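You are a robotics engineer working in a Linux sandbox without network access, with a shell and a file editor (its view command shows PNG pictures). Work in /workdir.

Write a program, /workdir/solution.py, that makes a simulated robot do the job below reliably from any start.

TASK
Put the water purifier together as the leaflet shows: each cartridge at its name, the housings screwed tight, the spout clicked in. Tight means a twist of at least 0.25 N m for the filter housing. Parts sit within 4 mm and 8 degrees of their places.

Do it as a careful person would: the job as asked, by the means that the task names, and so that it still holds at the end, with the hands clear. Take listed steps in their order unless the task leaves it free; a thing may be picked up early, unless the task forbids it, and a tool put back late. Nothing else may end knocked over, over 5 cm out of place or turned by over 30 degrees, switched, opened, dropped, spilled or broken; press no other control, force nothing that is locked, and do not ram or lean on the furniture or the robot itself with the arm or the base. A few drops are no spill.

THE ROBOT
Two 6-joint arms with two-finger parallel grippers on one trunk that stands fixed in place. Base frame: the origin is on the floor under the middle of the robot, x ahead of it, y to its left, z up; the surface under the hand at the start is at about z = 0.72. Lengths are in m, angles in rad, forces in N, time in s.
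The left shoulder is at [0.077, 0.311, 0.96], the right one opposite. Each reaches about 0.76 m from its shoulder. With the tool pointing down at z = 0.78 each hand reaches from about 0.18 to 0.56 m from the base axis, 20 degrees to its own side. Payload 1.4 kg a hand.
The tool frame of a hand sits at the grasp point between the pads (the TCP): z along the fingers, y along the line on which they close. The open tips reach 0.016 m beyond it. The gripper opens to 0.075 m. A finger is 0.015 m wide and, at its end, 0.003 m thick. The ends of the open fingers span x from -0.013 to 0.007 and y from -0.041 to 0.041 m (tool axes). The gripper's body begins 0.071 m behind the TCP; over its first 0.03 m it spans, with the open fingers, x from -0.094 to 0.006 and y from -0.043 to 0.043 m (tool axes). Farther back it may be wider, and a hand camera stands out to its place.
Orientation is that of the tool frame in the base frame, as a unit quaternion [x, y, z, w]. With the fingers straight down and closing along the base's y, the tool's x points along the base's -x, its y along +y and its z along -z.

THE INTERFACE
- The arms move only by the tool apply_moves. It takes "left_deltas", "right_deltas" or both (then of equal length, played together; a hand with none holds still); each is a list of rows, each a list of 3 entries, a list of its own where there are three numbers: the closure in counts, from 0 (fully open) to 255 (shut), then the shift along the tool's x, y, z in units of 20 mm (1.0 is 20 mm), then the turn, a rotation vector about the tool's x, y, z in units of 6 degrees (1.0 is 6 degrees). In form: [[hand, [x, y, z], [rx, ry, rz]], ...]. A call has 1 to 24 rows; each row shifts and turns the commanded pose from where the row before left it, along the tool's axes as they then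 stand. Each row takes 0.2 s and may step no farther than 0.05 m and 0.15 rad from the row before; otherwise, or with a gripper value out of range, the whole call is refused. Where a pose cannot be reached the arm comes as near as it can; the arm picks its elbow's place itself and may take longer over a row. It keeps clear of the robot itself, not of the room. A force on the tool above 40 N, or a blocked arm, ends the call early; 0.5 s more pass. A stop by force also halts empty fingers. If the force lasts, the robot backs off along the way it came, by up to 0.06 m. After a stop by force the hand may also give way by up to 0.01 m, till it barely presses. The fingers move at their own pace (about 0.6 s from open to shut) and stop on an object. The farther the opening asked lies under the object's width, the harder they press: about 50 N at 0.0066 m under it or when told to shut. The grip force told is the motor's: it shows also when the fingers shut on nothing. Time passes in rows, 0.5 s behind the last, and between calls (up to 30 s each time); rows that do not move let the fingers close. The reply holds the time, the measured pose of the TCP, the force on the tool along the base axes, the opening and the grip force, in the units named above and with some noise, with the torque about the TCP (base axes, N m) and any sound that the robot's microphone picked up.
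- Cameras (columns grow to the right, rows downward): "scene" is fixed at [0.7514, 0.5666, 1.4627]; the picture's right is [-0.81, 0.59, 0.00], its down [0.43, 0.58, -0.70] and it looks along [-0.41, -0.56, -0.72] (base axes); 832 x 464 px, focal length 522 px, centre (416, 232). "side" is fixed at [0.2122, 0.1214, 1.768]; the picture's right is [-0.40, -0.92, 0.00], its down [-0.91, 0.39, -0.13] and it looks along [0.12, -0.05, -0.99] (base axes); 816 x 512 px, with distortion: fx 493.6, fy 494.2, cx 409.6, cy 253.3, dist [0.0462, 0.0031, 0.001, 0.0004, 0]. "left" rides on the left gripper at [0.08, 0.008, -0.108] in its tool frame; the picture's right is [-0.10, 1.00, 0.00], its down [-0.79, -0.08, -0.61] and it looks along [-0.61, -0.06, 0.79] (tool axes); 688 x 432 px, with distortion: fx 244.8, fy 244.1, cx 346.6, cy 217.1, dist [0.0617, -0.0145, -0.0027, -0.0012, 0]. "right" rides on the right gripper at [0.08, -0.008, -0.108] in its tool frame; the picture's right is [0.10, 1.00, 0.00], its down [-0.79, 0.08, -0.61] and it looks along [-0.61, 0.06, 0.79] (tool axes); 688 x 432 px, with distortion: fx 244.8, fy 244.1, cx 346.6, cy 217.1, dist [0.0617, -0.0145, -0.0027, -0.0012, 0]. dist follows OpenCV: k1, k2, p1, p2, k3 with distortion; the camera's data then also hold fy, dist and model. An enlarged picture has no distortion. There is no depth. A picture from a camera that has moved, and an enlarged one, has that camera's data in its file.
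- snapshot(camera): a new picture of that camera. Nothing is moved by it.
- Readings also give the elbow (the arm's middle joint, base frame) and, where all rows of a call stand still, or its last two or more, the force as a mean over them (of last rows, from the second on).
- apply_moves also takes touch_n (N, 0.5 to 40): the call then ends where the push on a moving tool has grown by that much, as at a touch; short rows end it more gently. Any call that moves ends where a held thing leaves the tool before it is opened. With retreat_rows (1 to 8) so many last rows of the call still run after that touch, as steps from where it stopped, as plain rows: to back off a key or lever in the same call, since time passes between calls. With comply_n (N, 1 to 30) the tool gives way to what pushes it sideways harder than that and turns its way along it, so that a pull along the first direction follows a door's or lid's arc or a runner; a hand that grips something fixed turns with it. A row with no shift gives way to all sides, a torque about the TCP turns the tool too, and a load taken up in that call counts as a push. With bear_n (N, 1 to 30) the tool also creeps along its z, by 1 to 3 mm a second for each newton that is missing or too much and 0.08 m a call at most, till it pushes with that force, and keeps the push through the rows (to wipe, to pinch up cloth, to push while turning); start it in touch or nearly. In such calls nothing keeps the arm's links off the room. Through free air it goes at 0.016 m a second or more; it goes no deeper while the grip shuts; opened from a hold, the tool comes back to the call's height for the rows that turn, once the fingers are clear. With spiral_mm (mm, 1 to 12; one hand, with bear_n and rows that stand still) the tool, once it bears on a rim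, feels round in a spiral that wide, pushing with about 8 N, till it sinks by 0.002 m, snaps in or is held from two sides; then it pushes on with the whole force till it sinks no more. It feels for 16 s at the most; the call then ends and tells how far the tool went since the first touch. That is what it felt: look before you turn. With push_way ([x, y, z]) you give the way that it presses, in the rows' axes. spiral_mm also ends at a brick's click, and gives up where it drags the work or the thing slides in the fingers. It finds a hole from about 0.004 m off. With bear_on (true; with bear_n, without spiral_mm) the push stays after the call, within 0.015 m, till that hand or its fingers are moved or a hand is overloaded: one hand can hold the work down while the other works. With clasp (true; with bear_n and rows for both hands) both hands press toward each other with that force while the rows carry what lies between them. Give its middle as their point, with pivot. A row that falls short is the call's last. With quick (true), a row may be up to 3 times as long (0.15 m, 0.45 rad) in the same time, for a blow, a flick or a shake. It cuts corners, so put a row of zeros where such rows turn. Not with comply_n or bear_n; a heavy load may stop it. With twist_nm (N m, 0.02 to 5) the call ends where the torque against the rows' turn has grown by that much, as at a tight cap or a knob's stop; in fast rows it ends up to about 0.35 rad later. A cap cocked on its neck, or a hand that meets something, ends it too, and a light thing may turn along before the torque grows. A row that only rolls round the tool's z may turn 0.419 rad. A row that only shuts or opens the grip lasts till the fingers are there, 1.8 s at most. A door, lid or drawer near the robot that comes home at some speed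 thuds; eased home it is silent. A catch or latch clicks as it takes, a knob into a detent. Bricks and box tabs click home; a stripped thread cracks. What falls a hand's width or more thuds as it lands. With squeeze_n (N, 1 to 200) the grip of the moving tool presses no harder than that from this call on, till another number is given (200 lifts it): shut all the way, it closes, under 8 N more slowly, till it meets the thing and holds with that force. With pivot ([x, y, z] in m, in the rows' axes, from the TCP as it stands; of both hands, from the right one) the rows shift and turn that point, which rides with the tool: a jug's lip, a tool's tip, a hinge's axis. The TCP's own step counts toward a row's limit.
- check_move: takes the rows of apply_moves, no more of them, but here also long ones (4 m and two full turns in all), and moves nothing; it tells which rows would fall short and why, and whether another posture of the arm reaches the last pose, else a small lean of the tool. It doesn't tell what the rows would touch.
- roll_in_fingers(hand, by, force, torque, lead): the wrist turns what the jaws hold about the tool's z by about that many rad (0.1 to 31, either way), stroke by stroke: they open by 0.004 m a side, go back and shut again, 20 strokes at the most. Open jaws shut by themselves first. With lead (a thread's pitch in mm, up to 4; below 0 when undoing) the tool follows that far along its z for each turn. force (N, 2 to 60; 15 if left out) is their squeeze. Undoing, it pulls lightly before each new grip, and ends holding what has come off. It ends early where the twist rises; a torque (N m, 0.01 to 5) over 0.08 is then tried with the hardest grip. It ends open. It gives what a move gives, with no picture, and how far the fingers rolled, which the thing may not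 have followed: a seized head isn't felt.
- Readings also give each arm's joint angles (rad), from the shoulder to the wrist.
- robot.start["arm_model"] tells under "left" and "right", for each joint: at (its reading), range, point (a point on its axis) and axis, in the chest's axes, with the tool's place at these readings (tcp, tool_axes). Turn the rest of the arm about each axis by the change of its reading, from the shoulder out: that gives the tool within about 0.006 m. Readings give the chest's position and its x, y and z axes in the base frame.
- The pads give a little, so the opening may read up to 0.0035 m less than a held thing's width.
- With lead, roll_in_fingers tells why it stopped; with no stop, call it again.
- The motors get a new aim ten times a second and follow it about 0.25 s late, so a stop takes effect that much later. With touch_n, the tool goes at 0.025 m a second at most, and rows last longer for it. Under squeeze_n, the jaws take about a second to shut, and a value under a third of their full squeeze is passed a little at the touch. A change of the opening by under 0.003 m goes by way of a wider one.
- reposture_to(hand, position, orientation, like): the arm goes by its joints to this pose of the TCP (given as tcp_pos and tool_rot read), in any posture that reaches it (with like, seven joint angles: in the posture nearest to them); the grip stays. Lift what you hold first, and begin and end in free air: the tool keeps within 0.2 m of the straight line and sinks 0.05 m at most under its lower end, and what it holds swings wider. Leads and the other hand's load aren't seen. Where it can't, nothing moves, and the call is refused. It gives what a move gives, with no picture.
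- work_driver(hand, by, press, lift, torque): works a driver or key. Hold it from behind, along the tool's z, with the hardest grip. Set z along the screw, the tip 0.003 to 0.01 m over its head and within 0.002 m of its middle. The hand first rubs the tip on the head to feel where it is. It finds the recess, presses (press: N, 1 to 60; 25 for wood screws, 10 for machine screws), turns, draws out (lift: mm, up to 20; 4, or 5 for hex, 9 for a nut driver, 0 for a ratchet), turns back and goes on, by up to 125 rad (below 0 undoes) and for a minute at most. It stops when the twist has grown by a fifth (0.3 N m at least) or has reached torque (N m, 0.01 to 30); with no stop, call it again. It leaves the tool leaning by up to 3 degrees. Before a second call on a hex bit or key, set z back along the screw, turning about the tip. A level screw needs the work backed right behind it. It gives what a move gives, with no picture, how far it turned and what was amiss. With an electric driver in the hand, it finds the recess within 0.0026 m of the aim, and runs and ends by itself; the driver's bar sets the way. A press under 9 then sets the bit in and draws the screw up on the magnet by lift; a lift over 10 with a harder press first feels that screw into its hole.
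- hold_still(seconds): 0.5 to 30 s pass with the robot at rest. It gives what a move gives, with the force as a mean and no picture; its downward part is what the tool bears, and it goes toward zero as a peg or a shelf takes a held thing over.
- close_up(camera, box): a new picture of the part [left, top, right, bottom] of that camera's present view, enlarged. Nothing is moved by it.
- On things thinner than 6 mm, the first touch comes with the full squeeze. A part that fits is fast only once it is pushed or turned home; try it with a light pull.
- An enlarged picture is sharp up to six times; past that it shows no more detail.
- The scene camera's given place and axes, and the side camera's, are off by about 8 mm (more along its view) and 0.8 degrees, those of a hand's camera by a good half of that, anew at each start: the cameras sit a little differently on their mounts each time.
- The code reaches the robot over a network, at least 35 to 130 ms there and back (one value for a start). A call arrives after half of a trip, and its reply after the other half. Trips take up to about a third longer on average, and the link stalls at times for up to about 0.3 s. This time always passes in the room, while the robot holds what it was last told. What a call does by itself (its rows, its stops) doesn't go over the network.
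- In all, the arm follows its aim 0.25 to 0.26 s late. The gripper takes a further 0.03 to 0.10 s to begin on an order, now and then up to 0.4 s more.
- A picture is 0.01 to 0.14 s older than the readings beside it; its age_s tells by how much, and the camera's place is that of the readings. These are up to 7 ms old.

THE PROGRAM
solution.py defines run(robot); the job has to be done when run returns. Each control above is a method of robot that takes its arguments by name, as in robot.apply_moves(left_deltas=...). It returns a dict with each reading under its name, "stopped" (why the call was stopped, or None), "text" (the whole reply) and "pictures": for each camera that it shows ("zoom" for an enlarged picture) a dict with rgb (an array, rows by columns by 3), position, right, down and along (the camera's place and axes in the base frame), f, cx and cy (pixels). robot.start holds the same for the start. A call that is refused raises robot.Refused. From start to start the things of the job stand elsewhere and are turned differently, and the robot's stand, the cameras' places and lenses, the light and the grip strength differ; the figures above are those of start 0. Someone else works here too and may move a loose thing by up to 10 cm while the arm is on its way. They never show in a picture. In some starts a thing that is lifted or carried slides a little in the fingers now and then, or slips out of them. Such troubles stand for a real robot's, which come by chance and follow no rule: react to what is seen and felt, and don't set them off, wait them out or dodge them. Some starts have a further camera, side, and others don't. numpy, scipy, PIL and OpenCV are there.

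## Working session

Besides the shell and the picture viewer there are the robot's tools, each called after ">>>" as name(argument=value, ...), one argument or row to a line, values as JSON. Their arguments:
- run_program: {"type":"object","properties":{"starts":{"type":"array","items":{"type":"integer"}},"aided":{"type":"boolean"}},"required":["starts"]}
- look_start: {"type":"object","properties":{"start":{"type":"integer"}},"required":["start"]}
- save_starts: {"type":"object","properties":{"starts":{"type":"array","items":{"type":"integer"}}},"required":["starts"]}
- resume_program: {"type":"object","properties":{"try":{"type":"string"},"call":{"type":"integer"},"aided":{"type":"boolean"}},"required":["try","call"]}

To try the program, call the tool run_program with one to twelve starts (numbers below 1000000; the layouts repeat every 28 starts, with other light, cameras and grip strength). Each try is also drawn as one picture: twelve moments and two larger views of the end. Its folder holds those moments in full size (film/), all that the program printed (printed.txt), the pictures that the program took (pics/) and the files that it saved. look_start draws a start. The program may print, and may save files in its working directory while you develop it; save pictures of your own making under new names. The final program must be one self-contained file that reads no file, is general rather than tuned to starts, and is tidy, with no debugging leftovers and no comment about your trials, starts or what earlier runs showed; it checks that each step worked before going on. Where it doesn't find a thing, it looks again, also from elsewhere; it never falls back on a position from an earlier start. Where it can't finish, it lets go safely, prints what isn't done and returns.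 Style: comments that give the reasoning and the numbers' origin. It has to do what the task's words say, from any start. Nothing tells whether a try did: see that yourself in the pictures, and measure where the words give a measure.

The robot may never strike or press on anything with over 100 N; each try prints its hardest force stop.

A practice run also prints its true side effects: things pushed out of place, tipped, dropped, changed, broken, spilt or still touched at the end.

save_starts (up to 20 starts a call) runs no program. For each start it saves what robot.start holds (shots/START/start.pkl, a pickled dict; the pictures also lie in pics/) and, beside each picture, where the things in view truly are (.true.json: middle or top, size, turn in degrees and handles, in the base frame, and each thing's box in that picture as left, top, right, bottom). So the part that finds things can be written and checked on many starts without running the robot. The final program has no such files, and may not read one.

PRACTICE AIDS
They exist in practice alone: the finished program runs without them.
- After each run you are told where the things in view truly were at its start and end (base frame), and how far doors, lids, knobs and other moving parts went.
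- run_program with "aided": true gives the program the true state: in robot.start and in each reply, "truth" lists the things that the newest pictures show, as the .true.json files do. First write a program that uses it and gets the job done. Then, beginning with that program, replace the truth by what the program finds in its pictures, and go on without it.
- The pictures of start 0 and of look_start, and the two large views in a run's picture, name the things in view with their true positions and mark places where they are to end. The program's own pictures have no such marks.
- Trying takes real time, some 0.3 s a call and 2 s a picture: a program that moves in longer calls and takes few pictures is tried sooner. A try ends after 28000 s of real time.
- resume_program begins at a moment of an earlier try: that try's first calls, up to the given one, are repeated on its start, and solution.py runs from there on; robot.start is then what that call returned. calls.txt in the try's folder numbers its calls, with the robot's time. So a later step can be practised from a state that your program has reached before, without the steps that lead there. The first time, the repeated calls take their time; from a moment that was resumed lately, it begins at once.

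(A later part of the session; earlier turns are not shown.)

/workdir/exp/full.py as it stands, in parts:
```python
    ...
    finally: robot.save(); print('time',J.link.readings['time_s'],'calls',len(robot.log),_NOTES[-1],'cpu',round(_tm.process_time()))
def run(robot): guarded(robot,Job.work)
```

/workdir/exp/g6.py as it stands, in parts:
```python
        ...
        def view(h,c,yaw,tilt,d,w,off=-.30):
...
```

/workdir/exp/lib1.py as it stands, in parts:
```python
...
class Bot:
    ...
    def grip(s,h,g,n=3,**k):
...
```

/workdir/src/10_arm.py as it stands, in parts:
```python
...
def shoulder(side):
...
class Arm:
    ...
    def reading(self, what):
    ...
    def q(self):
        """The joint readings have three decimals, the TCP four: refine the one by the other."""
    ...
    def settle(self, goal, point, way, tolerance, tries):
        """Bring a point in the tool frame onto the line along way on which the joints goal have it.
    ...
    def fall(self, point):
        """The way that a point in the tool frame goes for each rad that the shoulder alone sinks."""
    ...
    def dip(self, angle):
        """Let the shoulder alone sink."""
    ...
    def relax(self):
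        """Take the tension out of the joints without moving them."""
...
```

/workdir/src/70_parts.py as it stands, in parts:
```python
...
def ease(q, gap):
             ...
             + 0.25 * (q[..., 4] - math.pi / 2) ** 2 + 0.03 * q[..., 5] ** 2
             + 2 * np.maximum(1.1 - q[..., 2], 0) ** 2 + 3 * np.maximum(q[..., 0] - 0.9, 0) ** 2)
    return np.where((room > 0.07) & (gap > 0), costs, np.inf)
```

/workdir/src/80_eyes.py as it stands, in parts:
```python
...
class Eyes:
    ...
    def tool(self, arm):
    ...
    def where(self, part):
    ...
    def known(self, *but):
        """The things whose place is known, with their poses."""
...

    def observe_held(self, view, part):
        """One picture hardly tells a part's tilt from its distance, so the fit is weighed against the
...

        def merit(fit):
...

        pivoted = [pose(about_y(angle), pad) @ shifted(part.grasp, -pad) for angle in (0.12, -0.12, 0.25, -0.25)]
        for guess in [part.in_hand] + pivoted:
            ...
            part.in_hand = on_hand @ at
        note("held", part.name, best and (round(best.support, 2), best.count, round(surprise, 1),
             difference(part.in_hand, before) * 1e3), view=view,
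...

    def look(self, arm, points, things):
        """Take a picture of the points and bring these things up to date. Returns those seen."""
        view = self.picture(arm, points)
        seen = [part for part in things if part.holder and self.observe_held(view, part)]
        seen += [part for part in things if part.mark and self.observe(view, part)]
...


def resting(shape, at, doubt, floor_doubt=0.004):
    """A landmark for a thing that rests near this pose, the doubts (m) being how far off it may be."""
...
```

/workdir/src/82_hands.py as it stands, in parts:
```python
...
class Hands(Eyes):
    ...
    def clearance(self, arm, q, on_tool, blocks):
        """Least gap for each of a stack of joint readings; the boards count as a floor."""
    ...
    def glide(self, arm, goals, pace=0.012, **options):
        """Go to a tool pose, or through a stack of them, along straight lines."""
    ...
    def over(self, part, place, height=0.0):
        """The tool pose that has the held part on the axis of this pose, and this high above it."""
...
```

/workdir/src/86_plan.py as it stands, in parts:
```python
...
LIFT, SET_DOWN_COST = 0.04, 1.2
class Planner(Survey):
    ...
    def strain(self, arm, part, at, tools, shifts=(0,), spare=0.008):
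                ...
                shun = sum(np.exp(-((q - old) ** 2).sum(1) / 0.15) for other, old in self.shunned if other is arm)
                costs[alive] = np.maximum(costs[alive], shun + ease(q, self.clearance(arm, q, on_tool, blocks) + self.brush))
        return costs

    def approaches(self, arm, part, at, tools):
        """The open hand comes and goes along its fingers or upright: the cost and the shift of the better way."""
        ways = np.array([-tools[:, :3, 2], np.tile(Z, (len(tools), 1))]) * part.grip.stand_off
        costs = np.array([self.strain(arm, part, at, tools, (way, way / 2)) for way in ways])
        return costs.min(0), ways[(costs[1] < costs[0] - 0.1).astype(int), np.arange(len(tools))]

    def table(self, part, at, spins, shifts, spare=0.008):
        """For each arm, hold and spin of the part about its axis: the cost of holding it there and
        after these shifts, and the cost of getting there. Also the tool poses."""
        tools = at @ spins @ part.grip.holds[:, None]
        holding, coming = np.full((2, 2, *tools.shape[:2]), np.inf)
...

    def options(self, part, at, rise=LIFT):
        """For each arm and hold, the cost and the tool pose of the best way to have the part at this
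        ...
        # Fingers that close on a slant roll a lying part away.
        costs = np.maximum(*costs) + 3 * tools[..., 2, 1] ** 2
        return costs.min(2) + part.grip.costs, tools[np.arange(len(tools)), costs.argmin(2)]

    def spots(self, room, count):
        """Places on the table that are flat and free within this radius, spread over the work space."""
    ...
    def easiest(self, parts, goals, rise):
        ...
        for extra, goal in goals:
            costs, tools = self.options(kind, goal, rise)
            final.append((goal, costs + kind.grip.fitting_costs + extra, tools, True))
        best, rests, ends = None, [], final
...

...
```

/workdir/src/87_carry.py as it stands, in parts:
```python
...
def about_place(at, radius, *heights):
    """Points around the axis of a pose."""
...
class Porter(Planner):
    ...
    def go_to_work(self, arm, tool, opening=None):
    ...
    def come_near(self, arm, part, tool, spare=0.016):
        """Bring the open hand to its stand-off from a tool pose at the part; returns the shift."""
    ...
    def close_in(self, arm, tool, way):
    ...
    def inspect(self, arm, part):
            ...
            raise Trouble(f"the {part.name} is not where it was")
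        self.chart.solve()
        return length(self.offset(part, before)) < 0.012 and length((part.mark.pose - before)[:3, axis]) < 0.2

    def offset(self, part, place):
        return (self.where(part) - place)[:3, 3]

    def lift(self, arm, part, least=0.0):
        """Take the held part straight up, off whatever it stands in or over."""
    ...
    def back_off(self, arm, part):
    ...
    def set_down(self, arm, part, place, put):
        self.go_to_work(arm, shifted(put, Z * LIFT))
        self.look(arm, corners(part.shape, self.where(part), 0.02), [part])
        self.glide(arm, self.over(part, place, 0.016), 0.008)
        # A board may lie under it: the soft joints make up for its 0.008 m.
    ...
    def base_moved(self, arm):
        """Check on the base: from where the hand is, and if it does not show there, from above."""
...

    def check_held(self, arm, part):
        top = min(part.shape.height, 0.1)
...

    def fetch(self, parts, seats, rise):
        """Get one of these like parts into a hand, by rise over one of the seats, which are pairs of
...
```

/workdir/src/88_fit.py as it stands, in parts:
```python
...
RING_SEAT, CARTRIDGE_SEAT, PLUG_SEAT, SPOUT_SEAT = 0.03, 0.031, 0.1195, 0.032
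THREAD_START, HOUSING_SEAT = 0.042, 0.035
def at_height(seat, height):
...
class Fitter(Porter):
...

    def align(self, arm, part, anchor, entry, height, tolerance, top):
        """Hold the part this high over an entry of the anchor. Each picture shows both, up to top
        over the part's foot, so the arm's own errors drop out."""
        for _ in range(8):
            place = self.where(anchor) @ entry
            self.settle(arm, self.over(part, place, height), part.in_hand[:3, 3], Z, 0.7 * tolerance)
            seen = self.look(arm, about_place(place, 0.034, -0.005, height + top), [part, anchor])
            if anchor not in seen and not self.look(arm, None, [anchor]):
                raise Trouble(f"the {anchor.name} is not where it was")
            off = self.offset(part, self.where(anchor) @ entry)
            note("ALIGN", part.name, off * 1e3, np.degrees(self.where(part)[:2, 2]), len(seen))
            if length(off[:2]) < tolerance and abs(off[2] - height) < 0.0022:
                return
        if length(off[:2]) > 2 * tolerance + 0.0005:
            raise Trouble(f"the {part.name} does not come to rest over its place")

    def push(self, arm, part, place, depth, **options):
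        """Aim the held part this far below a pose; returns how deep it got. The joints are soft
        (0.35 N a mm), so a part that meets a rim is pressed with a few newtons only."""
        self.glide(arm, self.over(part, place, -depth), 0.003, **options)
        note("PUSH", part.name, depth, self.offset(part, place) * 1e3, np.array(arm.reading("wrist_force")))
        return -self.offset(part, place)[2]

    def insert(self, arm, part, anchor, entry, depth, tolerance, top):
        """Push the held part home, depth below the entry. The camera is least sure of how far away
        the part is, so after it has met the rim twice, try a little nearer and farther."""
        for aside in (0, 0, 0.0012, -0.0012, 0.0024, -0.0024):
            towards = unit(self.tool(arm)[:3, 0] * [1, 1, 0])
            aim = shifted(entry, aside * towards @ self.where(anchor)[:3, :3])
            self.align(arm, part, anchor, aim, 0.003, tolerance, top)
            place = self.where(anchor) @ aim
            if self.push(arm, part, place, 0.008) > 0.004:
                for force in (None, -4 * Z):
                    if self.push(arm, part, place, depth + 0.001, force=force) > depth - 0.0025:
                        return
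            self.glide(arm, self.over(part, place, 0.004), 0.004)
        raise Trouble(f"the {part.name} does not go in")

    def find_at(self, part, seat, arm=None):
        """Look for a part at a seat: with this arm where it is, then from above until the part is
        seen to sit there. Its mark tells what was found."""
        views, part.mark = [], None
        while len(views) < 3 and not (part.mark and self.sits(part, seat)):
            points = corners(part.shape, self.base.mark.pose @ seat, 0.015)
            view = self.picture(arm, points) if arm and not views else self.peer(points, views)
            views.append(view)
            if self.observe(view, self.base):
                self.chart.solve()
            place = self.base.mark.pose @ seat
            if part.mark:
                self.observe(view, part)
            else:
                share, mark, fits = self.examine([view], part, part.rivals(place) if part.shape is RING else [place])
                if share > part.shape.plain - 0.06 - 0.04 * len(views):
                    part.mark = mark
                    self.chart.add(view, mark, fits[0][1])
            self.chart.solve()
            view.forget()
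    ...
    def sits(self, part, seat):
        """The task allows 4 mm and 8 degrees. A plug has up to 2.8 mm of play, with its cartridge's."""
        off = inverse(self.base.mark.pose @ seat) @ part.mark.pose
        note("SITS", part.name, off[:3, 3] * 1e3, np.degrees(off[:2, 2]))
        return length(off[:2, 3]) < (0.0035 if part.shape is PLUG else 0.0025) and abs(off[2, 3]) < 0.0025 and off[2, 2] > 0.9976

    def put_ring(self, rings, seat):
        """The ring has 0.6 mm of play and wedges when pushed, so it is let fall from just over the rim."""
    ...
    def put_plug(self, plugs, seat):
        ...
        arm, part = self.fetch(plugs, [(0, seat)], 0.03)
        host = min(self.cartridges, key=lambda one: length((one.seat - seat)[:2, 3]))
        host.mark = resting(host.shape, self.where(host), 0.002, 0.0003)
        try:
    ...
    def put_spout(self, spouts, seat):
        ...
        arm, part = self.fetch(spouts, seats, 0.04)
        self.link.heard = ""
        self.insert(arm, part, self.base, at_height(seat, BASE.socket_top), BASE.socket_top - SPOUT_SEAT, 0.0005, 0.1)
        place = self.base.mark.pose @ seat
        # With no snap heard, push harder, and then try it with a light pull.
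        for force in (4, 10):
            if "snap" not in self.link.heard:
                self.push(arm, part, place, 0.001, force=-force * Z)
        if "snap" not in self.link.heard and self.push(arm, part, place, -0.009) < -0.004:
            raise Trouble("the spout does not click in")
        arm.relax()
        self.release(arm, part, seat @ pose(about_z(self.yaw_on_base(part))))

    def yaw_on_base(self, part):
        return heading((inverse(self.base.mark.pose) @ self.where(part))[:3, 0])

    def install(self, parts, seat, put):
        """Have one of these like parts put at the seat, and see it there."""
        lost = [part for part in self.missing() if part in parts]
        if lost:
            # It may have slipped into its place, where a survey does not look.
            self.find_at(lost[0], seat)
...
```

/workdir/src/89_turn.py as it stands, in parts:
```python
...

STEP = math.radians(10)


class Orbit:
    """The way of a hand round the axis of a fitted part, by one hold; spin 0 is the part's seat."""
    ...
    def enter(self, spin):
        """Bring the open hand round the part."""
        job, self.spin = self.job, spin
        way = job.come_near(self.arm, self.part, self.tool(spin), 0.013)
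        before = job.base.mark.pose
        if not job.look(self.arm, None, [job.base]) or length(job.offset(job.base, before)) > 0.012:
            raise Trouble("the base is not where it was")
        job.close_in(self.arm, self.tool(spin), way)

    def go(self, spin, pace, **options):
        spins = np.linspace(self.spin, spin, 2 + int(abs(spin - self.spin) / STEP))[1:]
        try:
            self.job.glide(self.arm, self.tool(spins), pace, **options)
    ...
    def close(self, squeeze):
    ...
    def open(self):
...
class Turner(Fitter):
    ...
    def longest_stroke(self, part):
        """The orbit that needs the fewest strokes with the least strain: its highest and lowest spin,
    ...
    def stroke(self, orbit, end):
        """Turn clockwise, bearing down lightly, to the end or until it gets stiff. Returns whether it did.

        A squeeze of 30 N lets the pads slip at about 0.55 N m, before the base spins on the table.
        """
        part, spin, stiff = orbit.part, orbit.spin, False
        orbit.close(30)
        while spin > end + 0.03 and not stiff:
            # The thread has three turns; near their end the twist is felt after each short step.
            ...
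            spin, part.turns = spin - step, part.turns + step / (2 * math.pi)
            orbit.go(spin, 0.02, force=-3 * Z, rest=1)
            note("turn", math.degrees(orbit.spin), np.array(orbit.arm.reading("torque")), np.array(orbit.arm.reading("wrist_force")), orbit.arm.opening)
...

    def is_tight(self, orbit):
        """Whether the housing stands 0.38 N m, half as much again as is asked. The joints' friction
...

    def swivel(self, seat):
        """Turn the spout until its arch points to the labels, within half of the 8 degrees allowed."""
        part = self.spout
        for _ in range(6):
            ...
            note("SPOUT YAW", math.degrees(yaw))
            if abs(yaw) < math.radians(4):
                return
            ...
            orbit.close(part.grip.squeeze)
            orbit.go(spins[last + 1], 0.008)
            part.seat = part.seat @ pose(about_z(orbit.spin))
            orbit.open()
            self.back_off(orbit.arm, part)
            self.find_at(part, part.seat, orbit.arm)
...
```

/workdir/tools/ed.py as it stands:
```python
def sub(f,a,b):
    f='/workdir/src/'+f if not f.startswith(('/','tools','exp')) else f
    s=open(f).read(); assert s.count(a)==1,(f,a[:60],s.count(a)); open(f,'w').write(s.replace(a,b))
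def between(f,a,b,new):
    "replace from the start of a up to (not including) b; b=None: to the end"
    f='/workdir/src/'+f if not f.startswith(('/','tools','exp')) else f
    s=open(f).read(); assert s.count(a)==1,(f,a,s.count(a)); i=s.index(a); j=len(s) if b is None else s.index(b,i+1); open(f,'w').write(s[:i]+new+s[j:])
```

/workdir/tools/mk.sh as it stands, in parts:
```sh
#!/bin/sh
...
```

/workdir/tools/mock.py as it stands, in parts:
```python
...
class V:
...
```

```bash
cd /workdir; cp -r src src_bak_029; cat > /tmp/e1.py <<'E'
import sys; sys.path.insert(0,'tools')
from ed import *
between('88_fit.py','    def align(self','    def push(self','''    def align(self, arm, part, anchor, entry, height, tolerance, top):
        """Hold the part this high over an entry of the anchor; returns how high it is. Each picture
        shows both, up to top over the part's foot, so the arm's own errors drop out.

        The thin spout is aimed along the arc on which the shoulder alone lowers it, since no other
        joint has to break loose on that way.
        """
        for _ in range(8):
            place, way = self.where(anchor) @ entry, arm.fall(part.in_hand[:3, 3]) if part is self.spout else -Z
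            way = way / -way[2]
            self.settle(arm, self.over(part, shifted(place, -way * height)), part.in_hand[:3, 3], unit(way), 0.7 * tolerance)
            seen = self.look(arm, about_place(place, 0.034, -0.005, height + top), [part, anchor])
            if anchor not in seen and not self.look(arm, None, [anchor]):
                raise Trouble(f"the {anchor.name} is not where it was")
            off = self.offset(part, self.where(anchor) @ entry)
            miss = length(off + way * off[2])
            note("ALIGN", part.name, (off + way * off[2])[:2] * 1e3, off[2] * 1e3, np.degrees(self.where(part)[:2, 2]), len(seen))
            if miss < tolerance and abs(off[2] - height) < 0.0022:
                break
        if miss > 2 * tolerance + 0.0005:
            raise Trouble(f"the {part.name} does not come to rest over its place")
        return off[2]

''')
between('88_fit.py','    def insert(self','    def find_at(self','''    def insert(self, arm, part, anchor, entry, depth, tolerance, top):
        """Push the held part home, depth below the entry.

        Aimed 12 mm in, a part that stands on the rim reads as under 7 mm in and one that has entered
        as over 9. On the rim it creeps towards the shoulder, so most tries aim a little farther out.
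        """
        beyond = np.zeros(3)
        for out in (0.0002, 0.0012, 0, 0.002, -0.001, 0.001, 0, -0.002):
            aside = beyond + out * unit((self.where(part)[:3, 3] - shoulder(arm.side)) * [1, 1, 0])
            aim = shifted(entry, aside @ self.where(anchor)[:3, :3])
            height = self.align(arm, part, anchor, aim, 0.003, tolerance, top)
            if part is self.spout:
                arm.dip((height + 0.004) / -arm.fall(part.in_hand[:3, 3])[2])
            rim = at_height(self.where(part), (self.where(anchor) @ aim)[2, 3])
            if self.push(arm, part, rim, 0.012) > 0.0075:
                for force in (None, -4 * Z):
                    if self.push(arm, part, at_height(self.where(part), rim[2, 3]), depth + 0.001, force=force) > depth - 0.0025:
                        return
            else:
                beyond = self.depth_error(arm, part, anchor, entry, top)
            self.push(arm, part, at_height(self.where(part), rim[2, 3]), -0.005)
        raise Trouble(f"the {part.name} does not go in")

    def depth_error(self, arm, part, anchor, entry, top):
        """The camera is least sure of how far away a part is. If one that stands on the rim seems
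        to be under it (by more than the chamfer's 1.5 mm), it is seen that much too far away."""
        arm.relax()
        self.look(arm, about_place(self.where(anchor) @ entry, 0.034, -0.005, top), [part, anchor])
        under = -self.offset(part, self.where(anchor) @ entry)[2] - 0.0015
        sight = self.offset(part, self.tool(arm) @ self.chart.on_hand(self.lenses[arm]))
        note("UNDER", under * 1e3, self.offset(part, self.where(anchor) @ entry) * 1e3)
        return unit(sight) * np.clip(under, -0.003, 0.006)

''')
sub('88_fit.py','''        off = inverse(self.base.mark.pose @ seat) @ part.mark.pose
''','''        if part is self.spout and self.clicked():
            return True
        off = inverse(self.base.mark.pose @ seat) @ part.mark.pose
''')
sub('88_fit.py','''        host = min(self.cartridges, key=lambda one: length((one.seat - seat)[:2, 3]))
''','''        host = self.fitted_at(self.cartridges, seat)
''')
sub('88_fit.py','''    def put_ring(self''','''    def fitted_at(self, parts, seat):
        return min(parts, key=lambda one: np.inf if one.seat is None else length((one.seat - seat)[:2, 3]))

    def put_ring(self''')
between('88_fit.py','        self.link.heard = ""','    def yaw_on_base','''        self.link.heard = ""
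        self.insert(arm, part, self.base, at_height(seat, BASE.socket_top), BASE.socket_top - SPOUT_SEAT, 0.0006, 0.1)
        self.click_in(arm)
        self.release(arm, part, seat @ pose(about_z(self.yaw_on_base(part))))

    def clicked(self):
        """The spout's catch snaps as it takes and pops as it lets go."""
        return self.link.heard.rfind("snap") > self.link.heard.rfind("pop")

    def click_in(self, arm):
        """Press harder and harder until the catch snaps; past 12 N the spout pivots in the fingers."""
        for force in (4, 8, 12):
            if not self.clicked():
                self.glide(arm, shifted(self.tool(arm), -0.002 * Z), 0.003, force=-force * Z)
                note("CLICK", force, self.clicked(), np.array(arm.reading("wrist_force")))
        arm.relax()
        if not self.clicked():
            raise Trouble("the spout does not click in")

''')
sub('88_fit.py','''            self.chart.solve()
            view.forget()

    def release''','''            self.chart.solve()
            view.forget()
        if part is self.spout and self.clicked() and not part.mark:
            # Chrome shows badly, but the catch has told where it is.
            part.mark = resting(SPOUT, self.base.mark.pose @ seat, 0.001)

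    def release''')

between('89_turn.py','        way = job.come_near(','    def go(self','''        way = job.come_near(self.arm, self.part, self.tool(spin), 0.013)
        near = job.tool(self.arm)
        if job.base_moved(self.arm):
            raise Trouble("the base has been moved")
        if length((job.tool(self.arm) - near)[:3, 3]) > 0.025:
            way = job.come_near(self.arm, self.part, self.tool(spin), 0.013)
        job.close_in(self.arm, self.tool(spin), way)

''')
between('89_turn.py','        A squeeze of 30 N lets','        part, spin, stiff = orbit','''        With a squeeze of 30 N the pads slip at about 0.55 N m, well before the thread can strip.
        """
''')
sub('89_turn.py','''        orbit.close(30)
''','''        # A housing that is due to be tight gets short strokes, so that the base is never spun round.
        end = max(end, spin - max((3.2 - part.turns) * 2 * math.pi, 0.4))
        orbit.close(30)
''')
sub('89_turn.py','''orbit.go(spin, 0.02, force=-3 * Z, rest=1)''','''orbit.go(spin, 0.02, force=-(3 if part.turns < 2.9 else 5) * Z, rest=1)''')
between('89_turn.py','    def is_tight(self','    def swivel','''    def test_twist(self, orbit):
        """The twist that the housing stands, tried up to FIRM. The joints' friction shows in the
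        torque, so the same turn is first made with open fingers. Bearing down keeps the base still."""
        orbit.go(orbit.spin - 0.08, 0.006)
        idle, start, most = self.twist(orbit.arm), orbit.spin, 0
        orbit.close(45)
        for angle in (0.04, 0.06, 0.08, 0.1, 0.12, 0.14):
            if most < FIRM:
                orbit.go(start - angle, 0.006, force=-6 * Z)
                most = max(most, self.twist(orbit.arm) - idle)
                note("TIGHT?", angle, math.degrees(orbit.spin - start), idle, np.array(orbit.arm.reading("torque")), np.array(orbit.arm.reading("wrist_force")))
        orbit.open()
        return most

    def tighten(self, seat):
        """Tight is a housing that stands the twist FIRM once or ENOUGH twice, or takes the base along."""
        part = self.fitted_at(self.housings, seat)
        orbit, start, end, door = self.longest_stroke(part)
        orbit.enter(door)
        stiff, proofs, most, before = False, 0, part.turns + 4.2, self.base.mark.pose
        while proofs < 2 and part.turns < most:
            orbit.go(start, 0.02)
            self.look(orbit.arm, None, [self.base])
            if part.turns < 2.5:
                before = self.base.mark.pose
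            if stiff or part.turns > 3.19:
                twist = self.test_twist(orbit)
                proofs += (twist > ENOUGH) + (twist > FIRM) + 2 * (difference(before, self.base.mark.pose)[2] > 0.2)
            if proofs < 2:
                stiff = self.stroke(orbit, end)
                note("STROKE", part.turns * 360, stiff)
        orbit.go(door, 0.02)
        self.back_off(orbit.arm, part)
        if proofs < 2:
            raise Trouble("the housing does not get tight")
        part.seat = at_height(part.seat, HOUSING_SEAT)
        self.find_at(part, part.seat, orbit.arm)
        down, part.mark = part.mark and self.sits(part, part.seat), None
        if not down:
            raise Trouble("the housing is tight but not down on its seal")

''')
sub('89_turn.py','''STEP = math.radians(10)
''','''STEP = math.radians(10)
# Twists (N m) with a margin over the 0.25 that is asked; the reading is good to about 0.05.
ENOUGH, FIRM = 0.31, 0.4
''')
sub('89_turn.py','''        """Turn the spout until its arch points to the labels, within half of the 8 degrees allowed."""''',
'''        """Turn the spout until its arch points to the labels, within half of the 8 degrees allowed.
        A lift of 2 mm undoes its catch, so the hand bears down and listens."""''')
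sub('89_turn.py','''            if abs(yaw) < math.radians(4):''','''            if abs(yaw) < math.radians(4) and self.clicked():''')
sub('89_turn.py','''            orbit.go(spins[last + 1], 0.008)
            part.seat = part.seat @ pose(about_z(orbit.spin))
            orbit.open()
''','''            orbit.go(spins[last + 1], 0.008, force=-4 * Z)
            part.seat = part.seat @ pose(about_z(orbit.spin))
            self.click_in(orbit.arm)
            orbit.open()
''')

# planner
sub('70_parts.py','2 * np.maximum(1.1 - q[..., 2], 0) ** 2','10 * np.maximum(1.1 - q[..., 2], 0) ** 3')
sub('86_plan.py','''self.clearance(arm, q, on_tool, blocks) + self.brush))
        return costs
''','''self.clearance(arm, q, on_tool, blocks) + self.brush))
        # Beyond the sides of the work place lie other people's things, so the wrist had better stay high there.
        _, y, z = carry(tools, [-0.044, 0, -0.13]).T
        return costs + 2 * ((abs(y) > 0.52) & (z < TABLE + 0.14))

    def blindness(self, part, at, tools):
        """The cost of having a fitted part between the camera and the foot of this one."""
        blocks = [one for other, where in self.known(part) if other.seat is not None and length((where - at)[:2, 3]) > 0.02
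                  for one in other.shape.blocks(where)]
        foot, cameras = at[:3, 3] + Z * 0.015, carry(tools, [0.08, 0, -0.108])
        lines = foot + np.linspace(0.1, 0.8, 8)[:, None] * (cameras - foot)[..., None, :]
        return 1.5 * np.clip(1 - gaps(lines, np.zeros(8), blocks).min(-1) / 0.01, 0, 2)
''')
sub('86_plan.py','''    def options(self, part, at, rise=LIFT):''','''    def options(self, part, at, rise=LIFT, fitting=False):''')
sub('86_plan.py','''        costs = np.maximum(*costs) + 3 * tools[..., 2, 1] ** 2
''','''        costs = np.maximum(*costs) + 3 * tools[..., 2, 1] ** 2
        if fitting:
            costs += part.grip.fitting_costs[:, None] + self.blindness(part, at, tools)
''')
sub('86_plan.py','''            costs, tools = self.options(kind, goal, rise)
            final.append((goal, costs + kind.grip.fitting_costs + extra, tools, True))''','''            costs, tools = self.options(kind, goal, rise, fitting=True)
            final.append((goal, costs + extra, tools, True))''')

# held parts that slid
between('80_eyes.py','        pivoted = [pose(about_y','        note("held"','''        moves = [(0, angle) for angle in (0.12, -0.12, 0.25, -0.25)]
        if widely:
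            moves += itertools.product((-0.014, -0.028, 0.014), (0, 0.3, -0.3))
        slipped = [pose(about_y(angle), pad) @ shifted(part.grasp, -pad) @ pose(at=Z * slide) for slide, angle in moves]
        for guess in [part.in_hand] + slipped:
            fit = self.sight(view, part, inverse(on_hand) @ guess, 2 * firm, merit=merit)
            if fit and (best is None or merit(fit) > merit(best)):
                best, near = fit, inverse(on_hand) @ guess
            if best and merit(best) > part.shape.plain - 0.15:
                break
        before = part.in_hand
        if best:
            surprise, at = best.weighed(grasp, firm)
            if surprise > 4:
                at = best.weighed(near, loose)[1]
                part.grasp = on_hand @ at
            part.in_hand = on_hand @ at
''')
sub('80_eyes.py','def observe_held(self, view, part):','def observe_held(self, view, part, widely):')
sub('80_eyes.py','''    def look(self, arm, points, things):''','''    def look(self, arm, points, things, widely=False):''')
sub('80_eyes.py','self.observe_held(view, part)]','self.observe_held(view, part, widely)]')
between('87_carry.py','    def check_held(self','    def fetch(self','''    def find_held(self, arm, part):
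        """Look at the held part, and if it does not show as it was taken, all round the fingers."""
        top = min(part.shape.height, 0.1)
        return any(self.look(arm, about_place(self.where(part), part.shape.radius + margin, -margin, top + margin), [part], widely)
                   for margin, widely in ((0.012, False), (0.04, True)))

    def check_held(self, arm, part):
        """A part that has slid by 15 mm or pivoted by 17 degrees has to be taken afresh."""
        if self.find_held(arm, part):
            moved = part.grip.holds[part.hold] @ part.in_hand
            if part is self.spout or moved[2, 2] > 0.955 and abs(moved[2, 3]) < 0.015:
                return
        raise Trouble(f"the {part.name} has slipped in the fingers")

''')
between('87_carry.py','        self.go_to_work(arm, shifted(put, Z * LIFT))','        self.glide(arm, self.over(part, place, 0.016)','''        sunk = max((place - put @ part.in_hand)[2, 3], 0)
        self.go_to_work(arm, shifted(put, Z * (LIFT + sunk)))
        self.find_held(arm, part)
''')
E
python3 /tmp/e1.py && sh tools/mk.sh full && sed -n 1,60p tools/mock.py
```

```text
exec(open('/workdir/tools/lay.py').read())
import traceback
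VERB='-v' in sys.argv
_n=note
LOGS=[]
def note(*a,**k):
    t=' '.join(map(_fmt,a)); LOGS.append(t)
    if VERB: print(t)
class MLink(Link):
    def __init__(s):
        st=dict(pickle.load(open('/workdir/shots/0/start.pkl','rb'))); super().__init__(types.SimpleNamespace(start=st,log=[])); s.rows=0; s.calls=0; s.turned=0; s.pics=0; s.J=None; s.low=(1,'')
    def put(s,arm,q):
        s.readings[arm.name+'_joint angles']=np.insert(q,2,0); s.readings[arm.name+'_tcp_pos']=forward(arm.side,q)[0][:3,3]
    def call(s,name,**k): s.calls+=1
    def play(s,aims,**o):
        n=max(map(len,aims.values())); s.rows+=n; s.calls+=1+(n-1)//24; s.readings['time_s']=s.rows*.2+s.calls*.7+s.pics*.5
        for arm,own in aims.items():
            q=q0=arm.q; arm.rows(own)
            for a in own:
                lag=(FRICTION_LAG+arm.load_lag(q))*(1.5 if o.get('quick') else 1); q=np.clip(q,a-lag,a+lag)
            arm.aim=own[-1]; s.put(arm,q)
            if arm.closure==255 and s.J.tightening: s.turned-=difference(forward(arm.side,q)[0],forward(arm.side,q0)[0])[2]
            s.readings[arm.name+'_torque']=[0,0,.6 if s.turned>19 and arm.closure==255 else .1]
            s.readings[arm.name+'_opening']=s.width-.001 if arm.closure==255 else .075*(1-arm.closure/255)
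            s.heard+='snap'
class V:
    def forget(s): pass
class MJob(Job):
    tightening=False
    def survey(s):
        for a in s.arms: s.link.put(a,s.chart.joints(a.side,lookout(a.side,*PARKED))); a.aim=a.q
    def picture(s,arm,points=None): s.link.pics+=1; return V()
    def look(s,arm,points,things): s.link.pics+=1; return things
    def observe_held(s,v,p): return True
    def find_base(s,v): return True
    def inspect(s,arm,part): s.link.pics+=1; return True
    def close_on(s,arm,part,sq): s.link.width=part.grip.width; return super().close_on(arm,part,sq)
    def find_at(s,part,seat,arm=None): s.link.pics+=1; part.mark=resting(part.shape,s.base.mark.pose@seat,.001)
    def tighten(s,seat): s.link.turned=0; s.tightening=True; super().tighten(seat); s.tightening=False
for s in [int(a) for a in sys.argv[1:] if a[0]!='-'] or LAYS:
    L=MLink(); J=load(s,MJob,L); L.J=J; t0=time.process_time(); LOGS.clear()
    try: J.work()
    except Exception: traceback.print_exc()
    print(s,'cpu %.0f time %.0f rows %d calls %d pics %d'%(time.process_time()-t0,L.readings['time_s'],L.rows,L.calls,L.pics),flush=True)
    if not VERB:
        for t in LOGS:
            if t.startswith(('SWIVEL','TROUBLE')): print('   ',t)
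        P=[t.split() for t in LOGS if t.startswith('PLAN')]; print('    plans',len(P),'max cost',sorted((float(next(w for w in p if w[0].isdigit())),p[1]) for p in P)[-3:],'brush',[p[-1] for p in P if p[-1]!='0'],'orbits',[t.split()[-1] for t in LOGS if t.startswith('ORBIT')])
```

```bash
cd /workdir; python3 - <<'E'
import sys; sys.path.insert(0,'tools')
from ed import *
sub('89_turn.py','(3.2 - part.turns)','(3.15 - part.turns)')
sub('89_turn.py','part.turns > 3.19','part.turns > 3.14')
E
sed -i 's/def look(s,arm,points,things):/def look(s,arm,points,things,widely=False):/' tools/mock.py; sh tools/mk.sh full; export OMP_NUM_THREADS=1; nproc; for s in 0 1 30 3 4 5 6 35 8 9 38 11 40; do echo $s; done | xargs -P 4 -I{} sh -c 'python3 tools/mock.py {} > /tmp/mock_{}.txt 2>&1'; for s in 0 1 30 3 4 5 6 35 8 9 38 11 40; do cut -c1-200 /tmp/mock_$s.txt | grep -v "put together" | head -8; done
```

```text
1
0 cpu 25 time 1009 rows 3470 calls 383 pics 94
    SWIVEL left 6 15.03
    plans 13 max cost [(0.6434, 'end'), (1.005, 'end'), (1.599, 'spout')] brush [] orbits ['0.8052', '0.8686', '0.8699']
1 cpu 48 time 1076 rows 3696 calls 411 pics 98
    plans 16 max cost [(2.201, 'housing'), (2.52, 'mineral'), (5.827, 'housing')] brush [] orbits ['0.7739', '0.8553', '1.042']
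30 cpu 27 time 1019 rows 3472 calls 394 pics 97
    SWIVEL left 5 -59.96
    plans 13 max cost [(0.8682, 'end'), (1.904, 'spout'), (2.579, 'carbon')] brush [] orbits ['1.557', '1.044', '0.8818']
3 cpu 50 time 1093 rows 3678 calls 436 pics 105
    SWIVEL left 5 -75.01
    plans 15 max cost [(1.774, 'spout'), (1.994, 'housing'), (4.505, 'housing')] brush [] orbits ['2.193', '1.585', '0.9444']
4 cpu 40 time 1016 rows 3462 calls 394 pics 96
    plans 15 max cost [(1.221, 'mineral'), (2.113, 'end'), (2.271, 'housing')] brush [] orbits ['0.9778', '0.8761', '0.8437']
5 cpu 28 time 1003 rows 3417 calls 388 pics 96
    SWIVEL left 2 105
    plans 13 max cost [(0.7542, 'carbon'), (0.7888, 'housing'), (2.551, 'spout')] brush [] orbits ['1.475', '0.982', '0.8812']
6 cpu 40 time 995 rows 3380 calls 387 pics 96
    plans 14 max cost [(0.8122, 'housing'), (0.8132, 'housing'), (1.827, 'housing')] brush [] orbits ['1.426', '1.057', '0.8827']
35 cpu 34 time 1001 rows 3440 calls 382 pics 92
    plans 13 max cost [(0.6326, 'housing'), (0.7868, 'end'), (2.572, 'mineral')] brush [] orbits ['0.8394', '0.9173', '0.8679']
8 cpu 48 time 1030 rows 3524 calls 396 pics 96
    plans 15 max cost [(0.7036, 'housing'), (3.022, 'housing'), (3.573, 'housing')] brush [] orbits ['0.8858', '0.8732', '0.843']
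9 cpu 27 time 1038 rows 3520 calls 407 pics 99
    SWIVEL left 9 -44.99
    plans 13 max cost [(1.162, 'housing'), (1.41, 'spout'), (1.692, 'sediment')] brush [] orbits ['1.957', '1.131', '0.8881']
38 cpu 44 time 1079 rows 3656 calls 426 pics 100
    SWIVEL right 13 15
    plans 16 max cost [(2.406, 'housing'), (2.484, 'spout'), (5.82, 'housing')] brush [] orbits ['0.9825', '0.8968', '0.8667']
11 cpu 29 time 1038 rows 3580 calls 392 pics 96
    plans 15 max cost [(1.394, 'mineral'), (2.208, 'end'), (3.072, 'end')] brush [] orbits ['0.865', '0.8727', '0.843']
40 cpu 57 time 1128 rows 3807 calls 448 pics 106
    plans 17 max cost [(2.48, 'housing'), (2.808, 'sediment'), (5.19, 'housing')] brush [] orbits ['1.849', '1.375', '0.9926']
```

```bash
cd /workdir; sed -i 's/guarded(robot,Job.work)/guarded(robot,Job.work,4200,7)/' exp/full.py; sh tools/mk.sh full; tail -1 solution.py
```

```text
def run(robot): guarded(robot,Job.work,4200,7)
```

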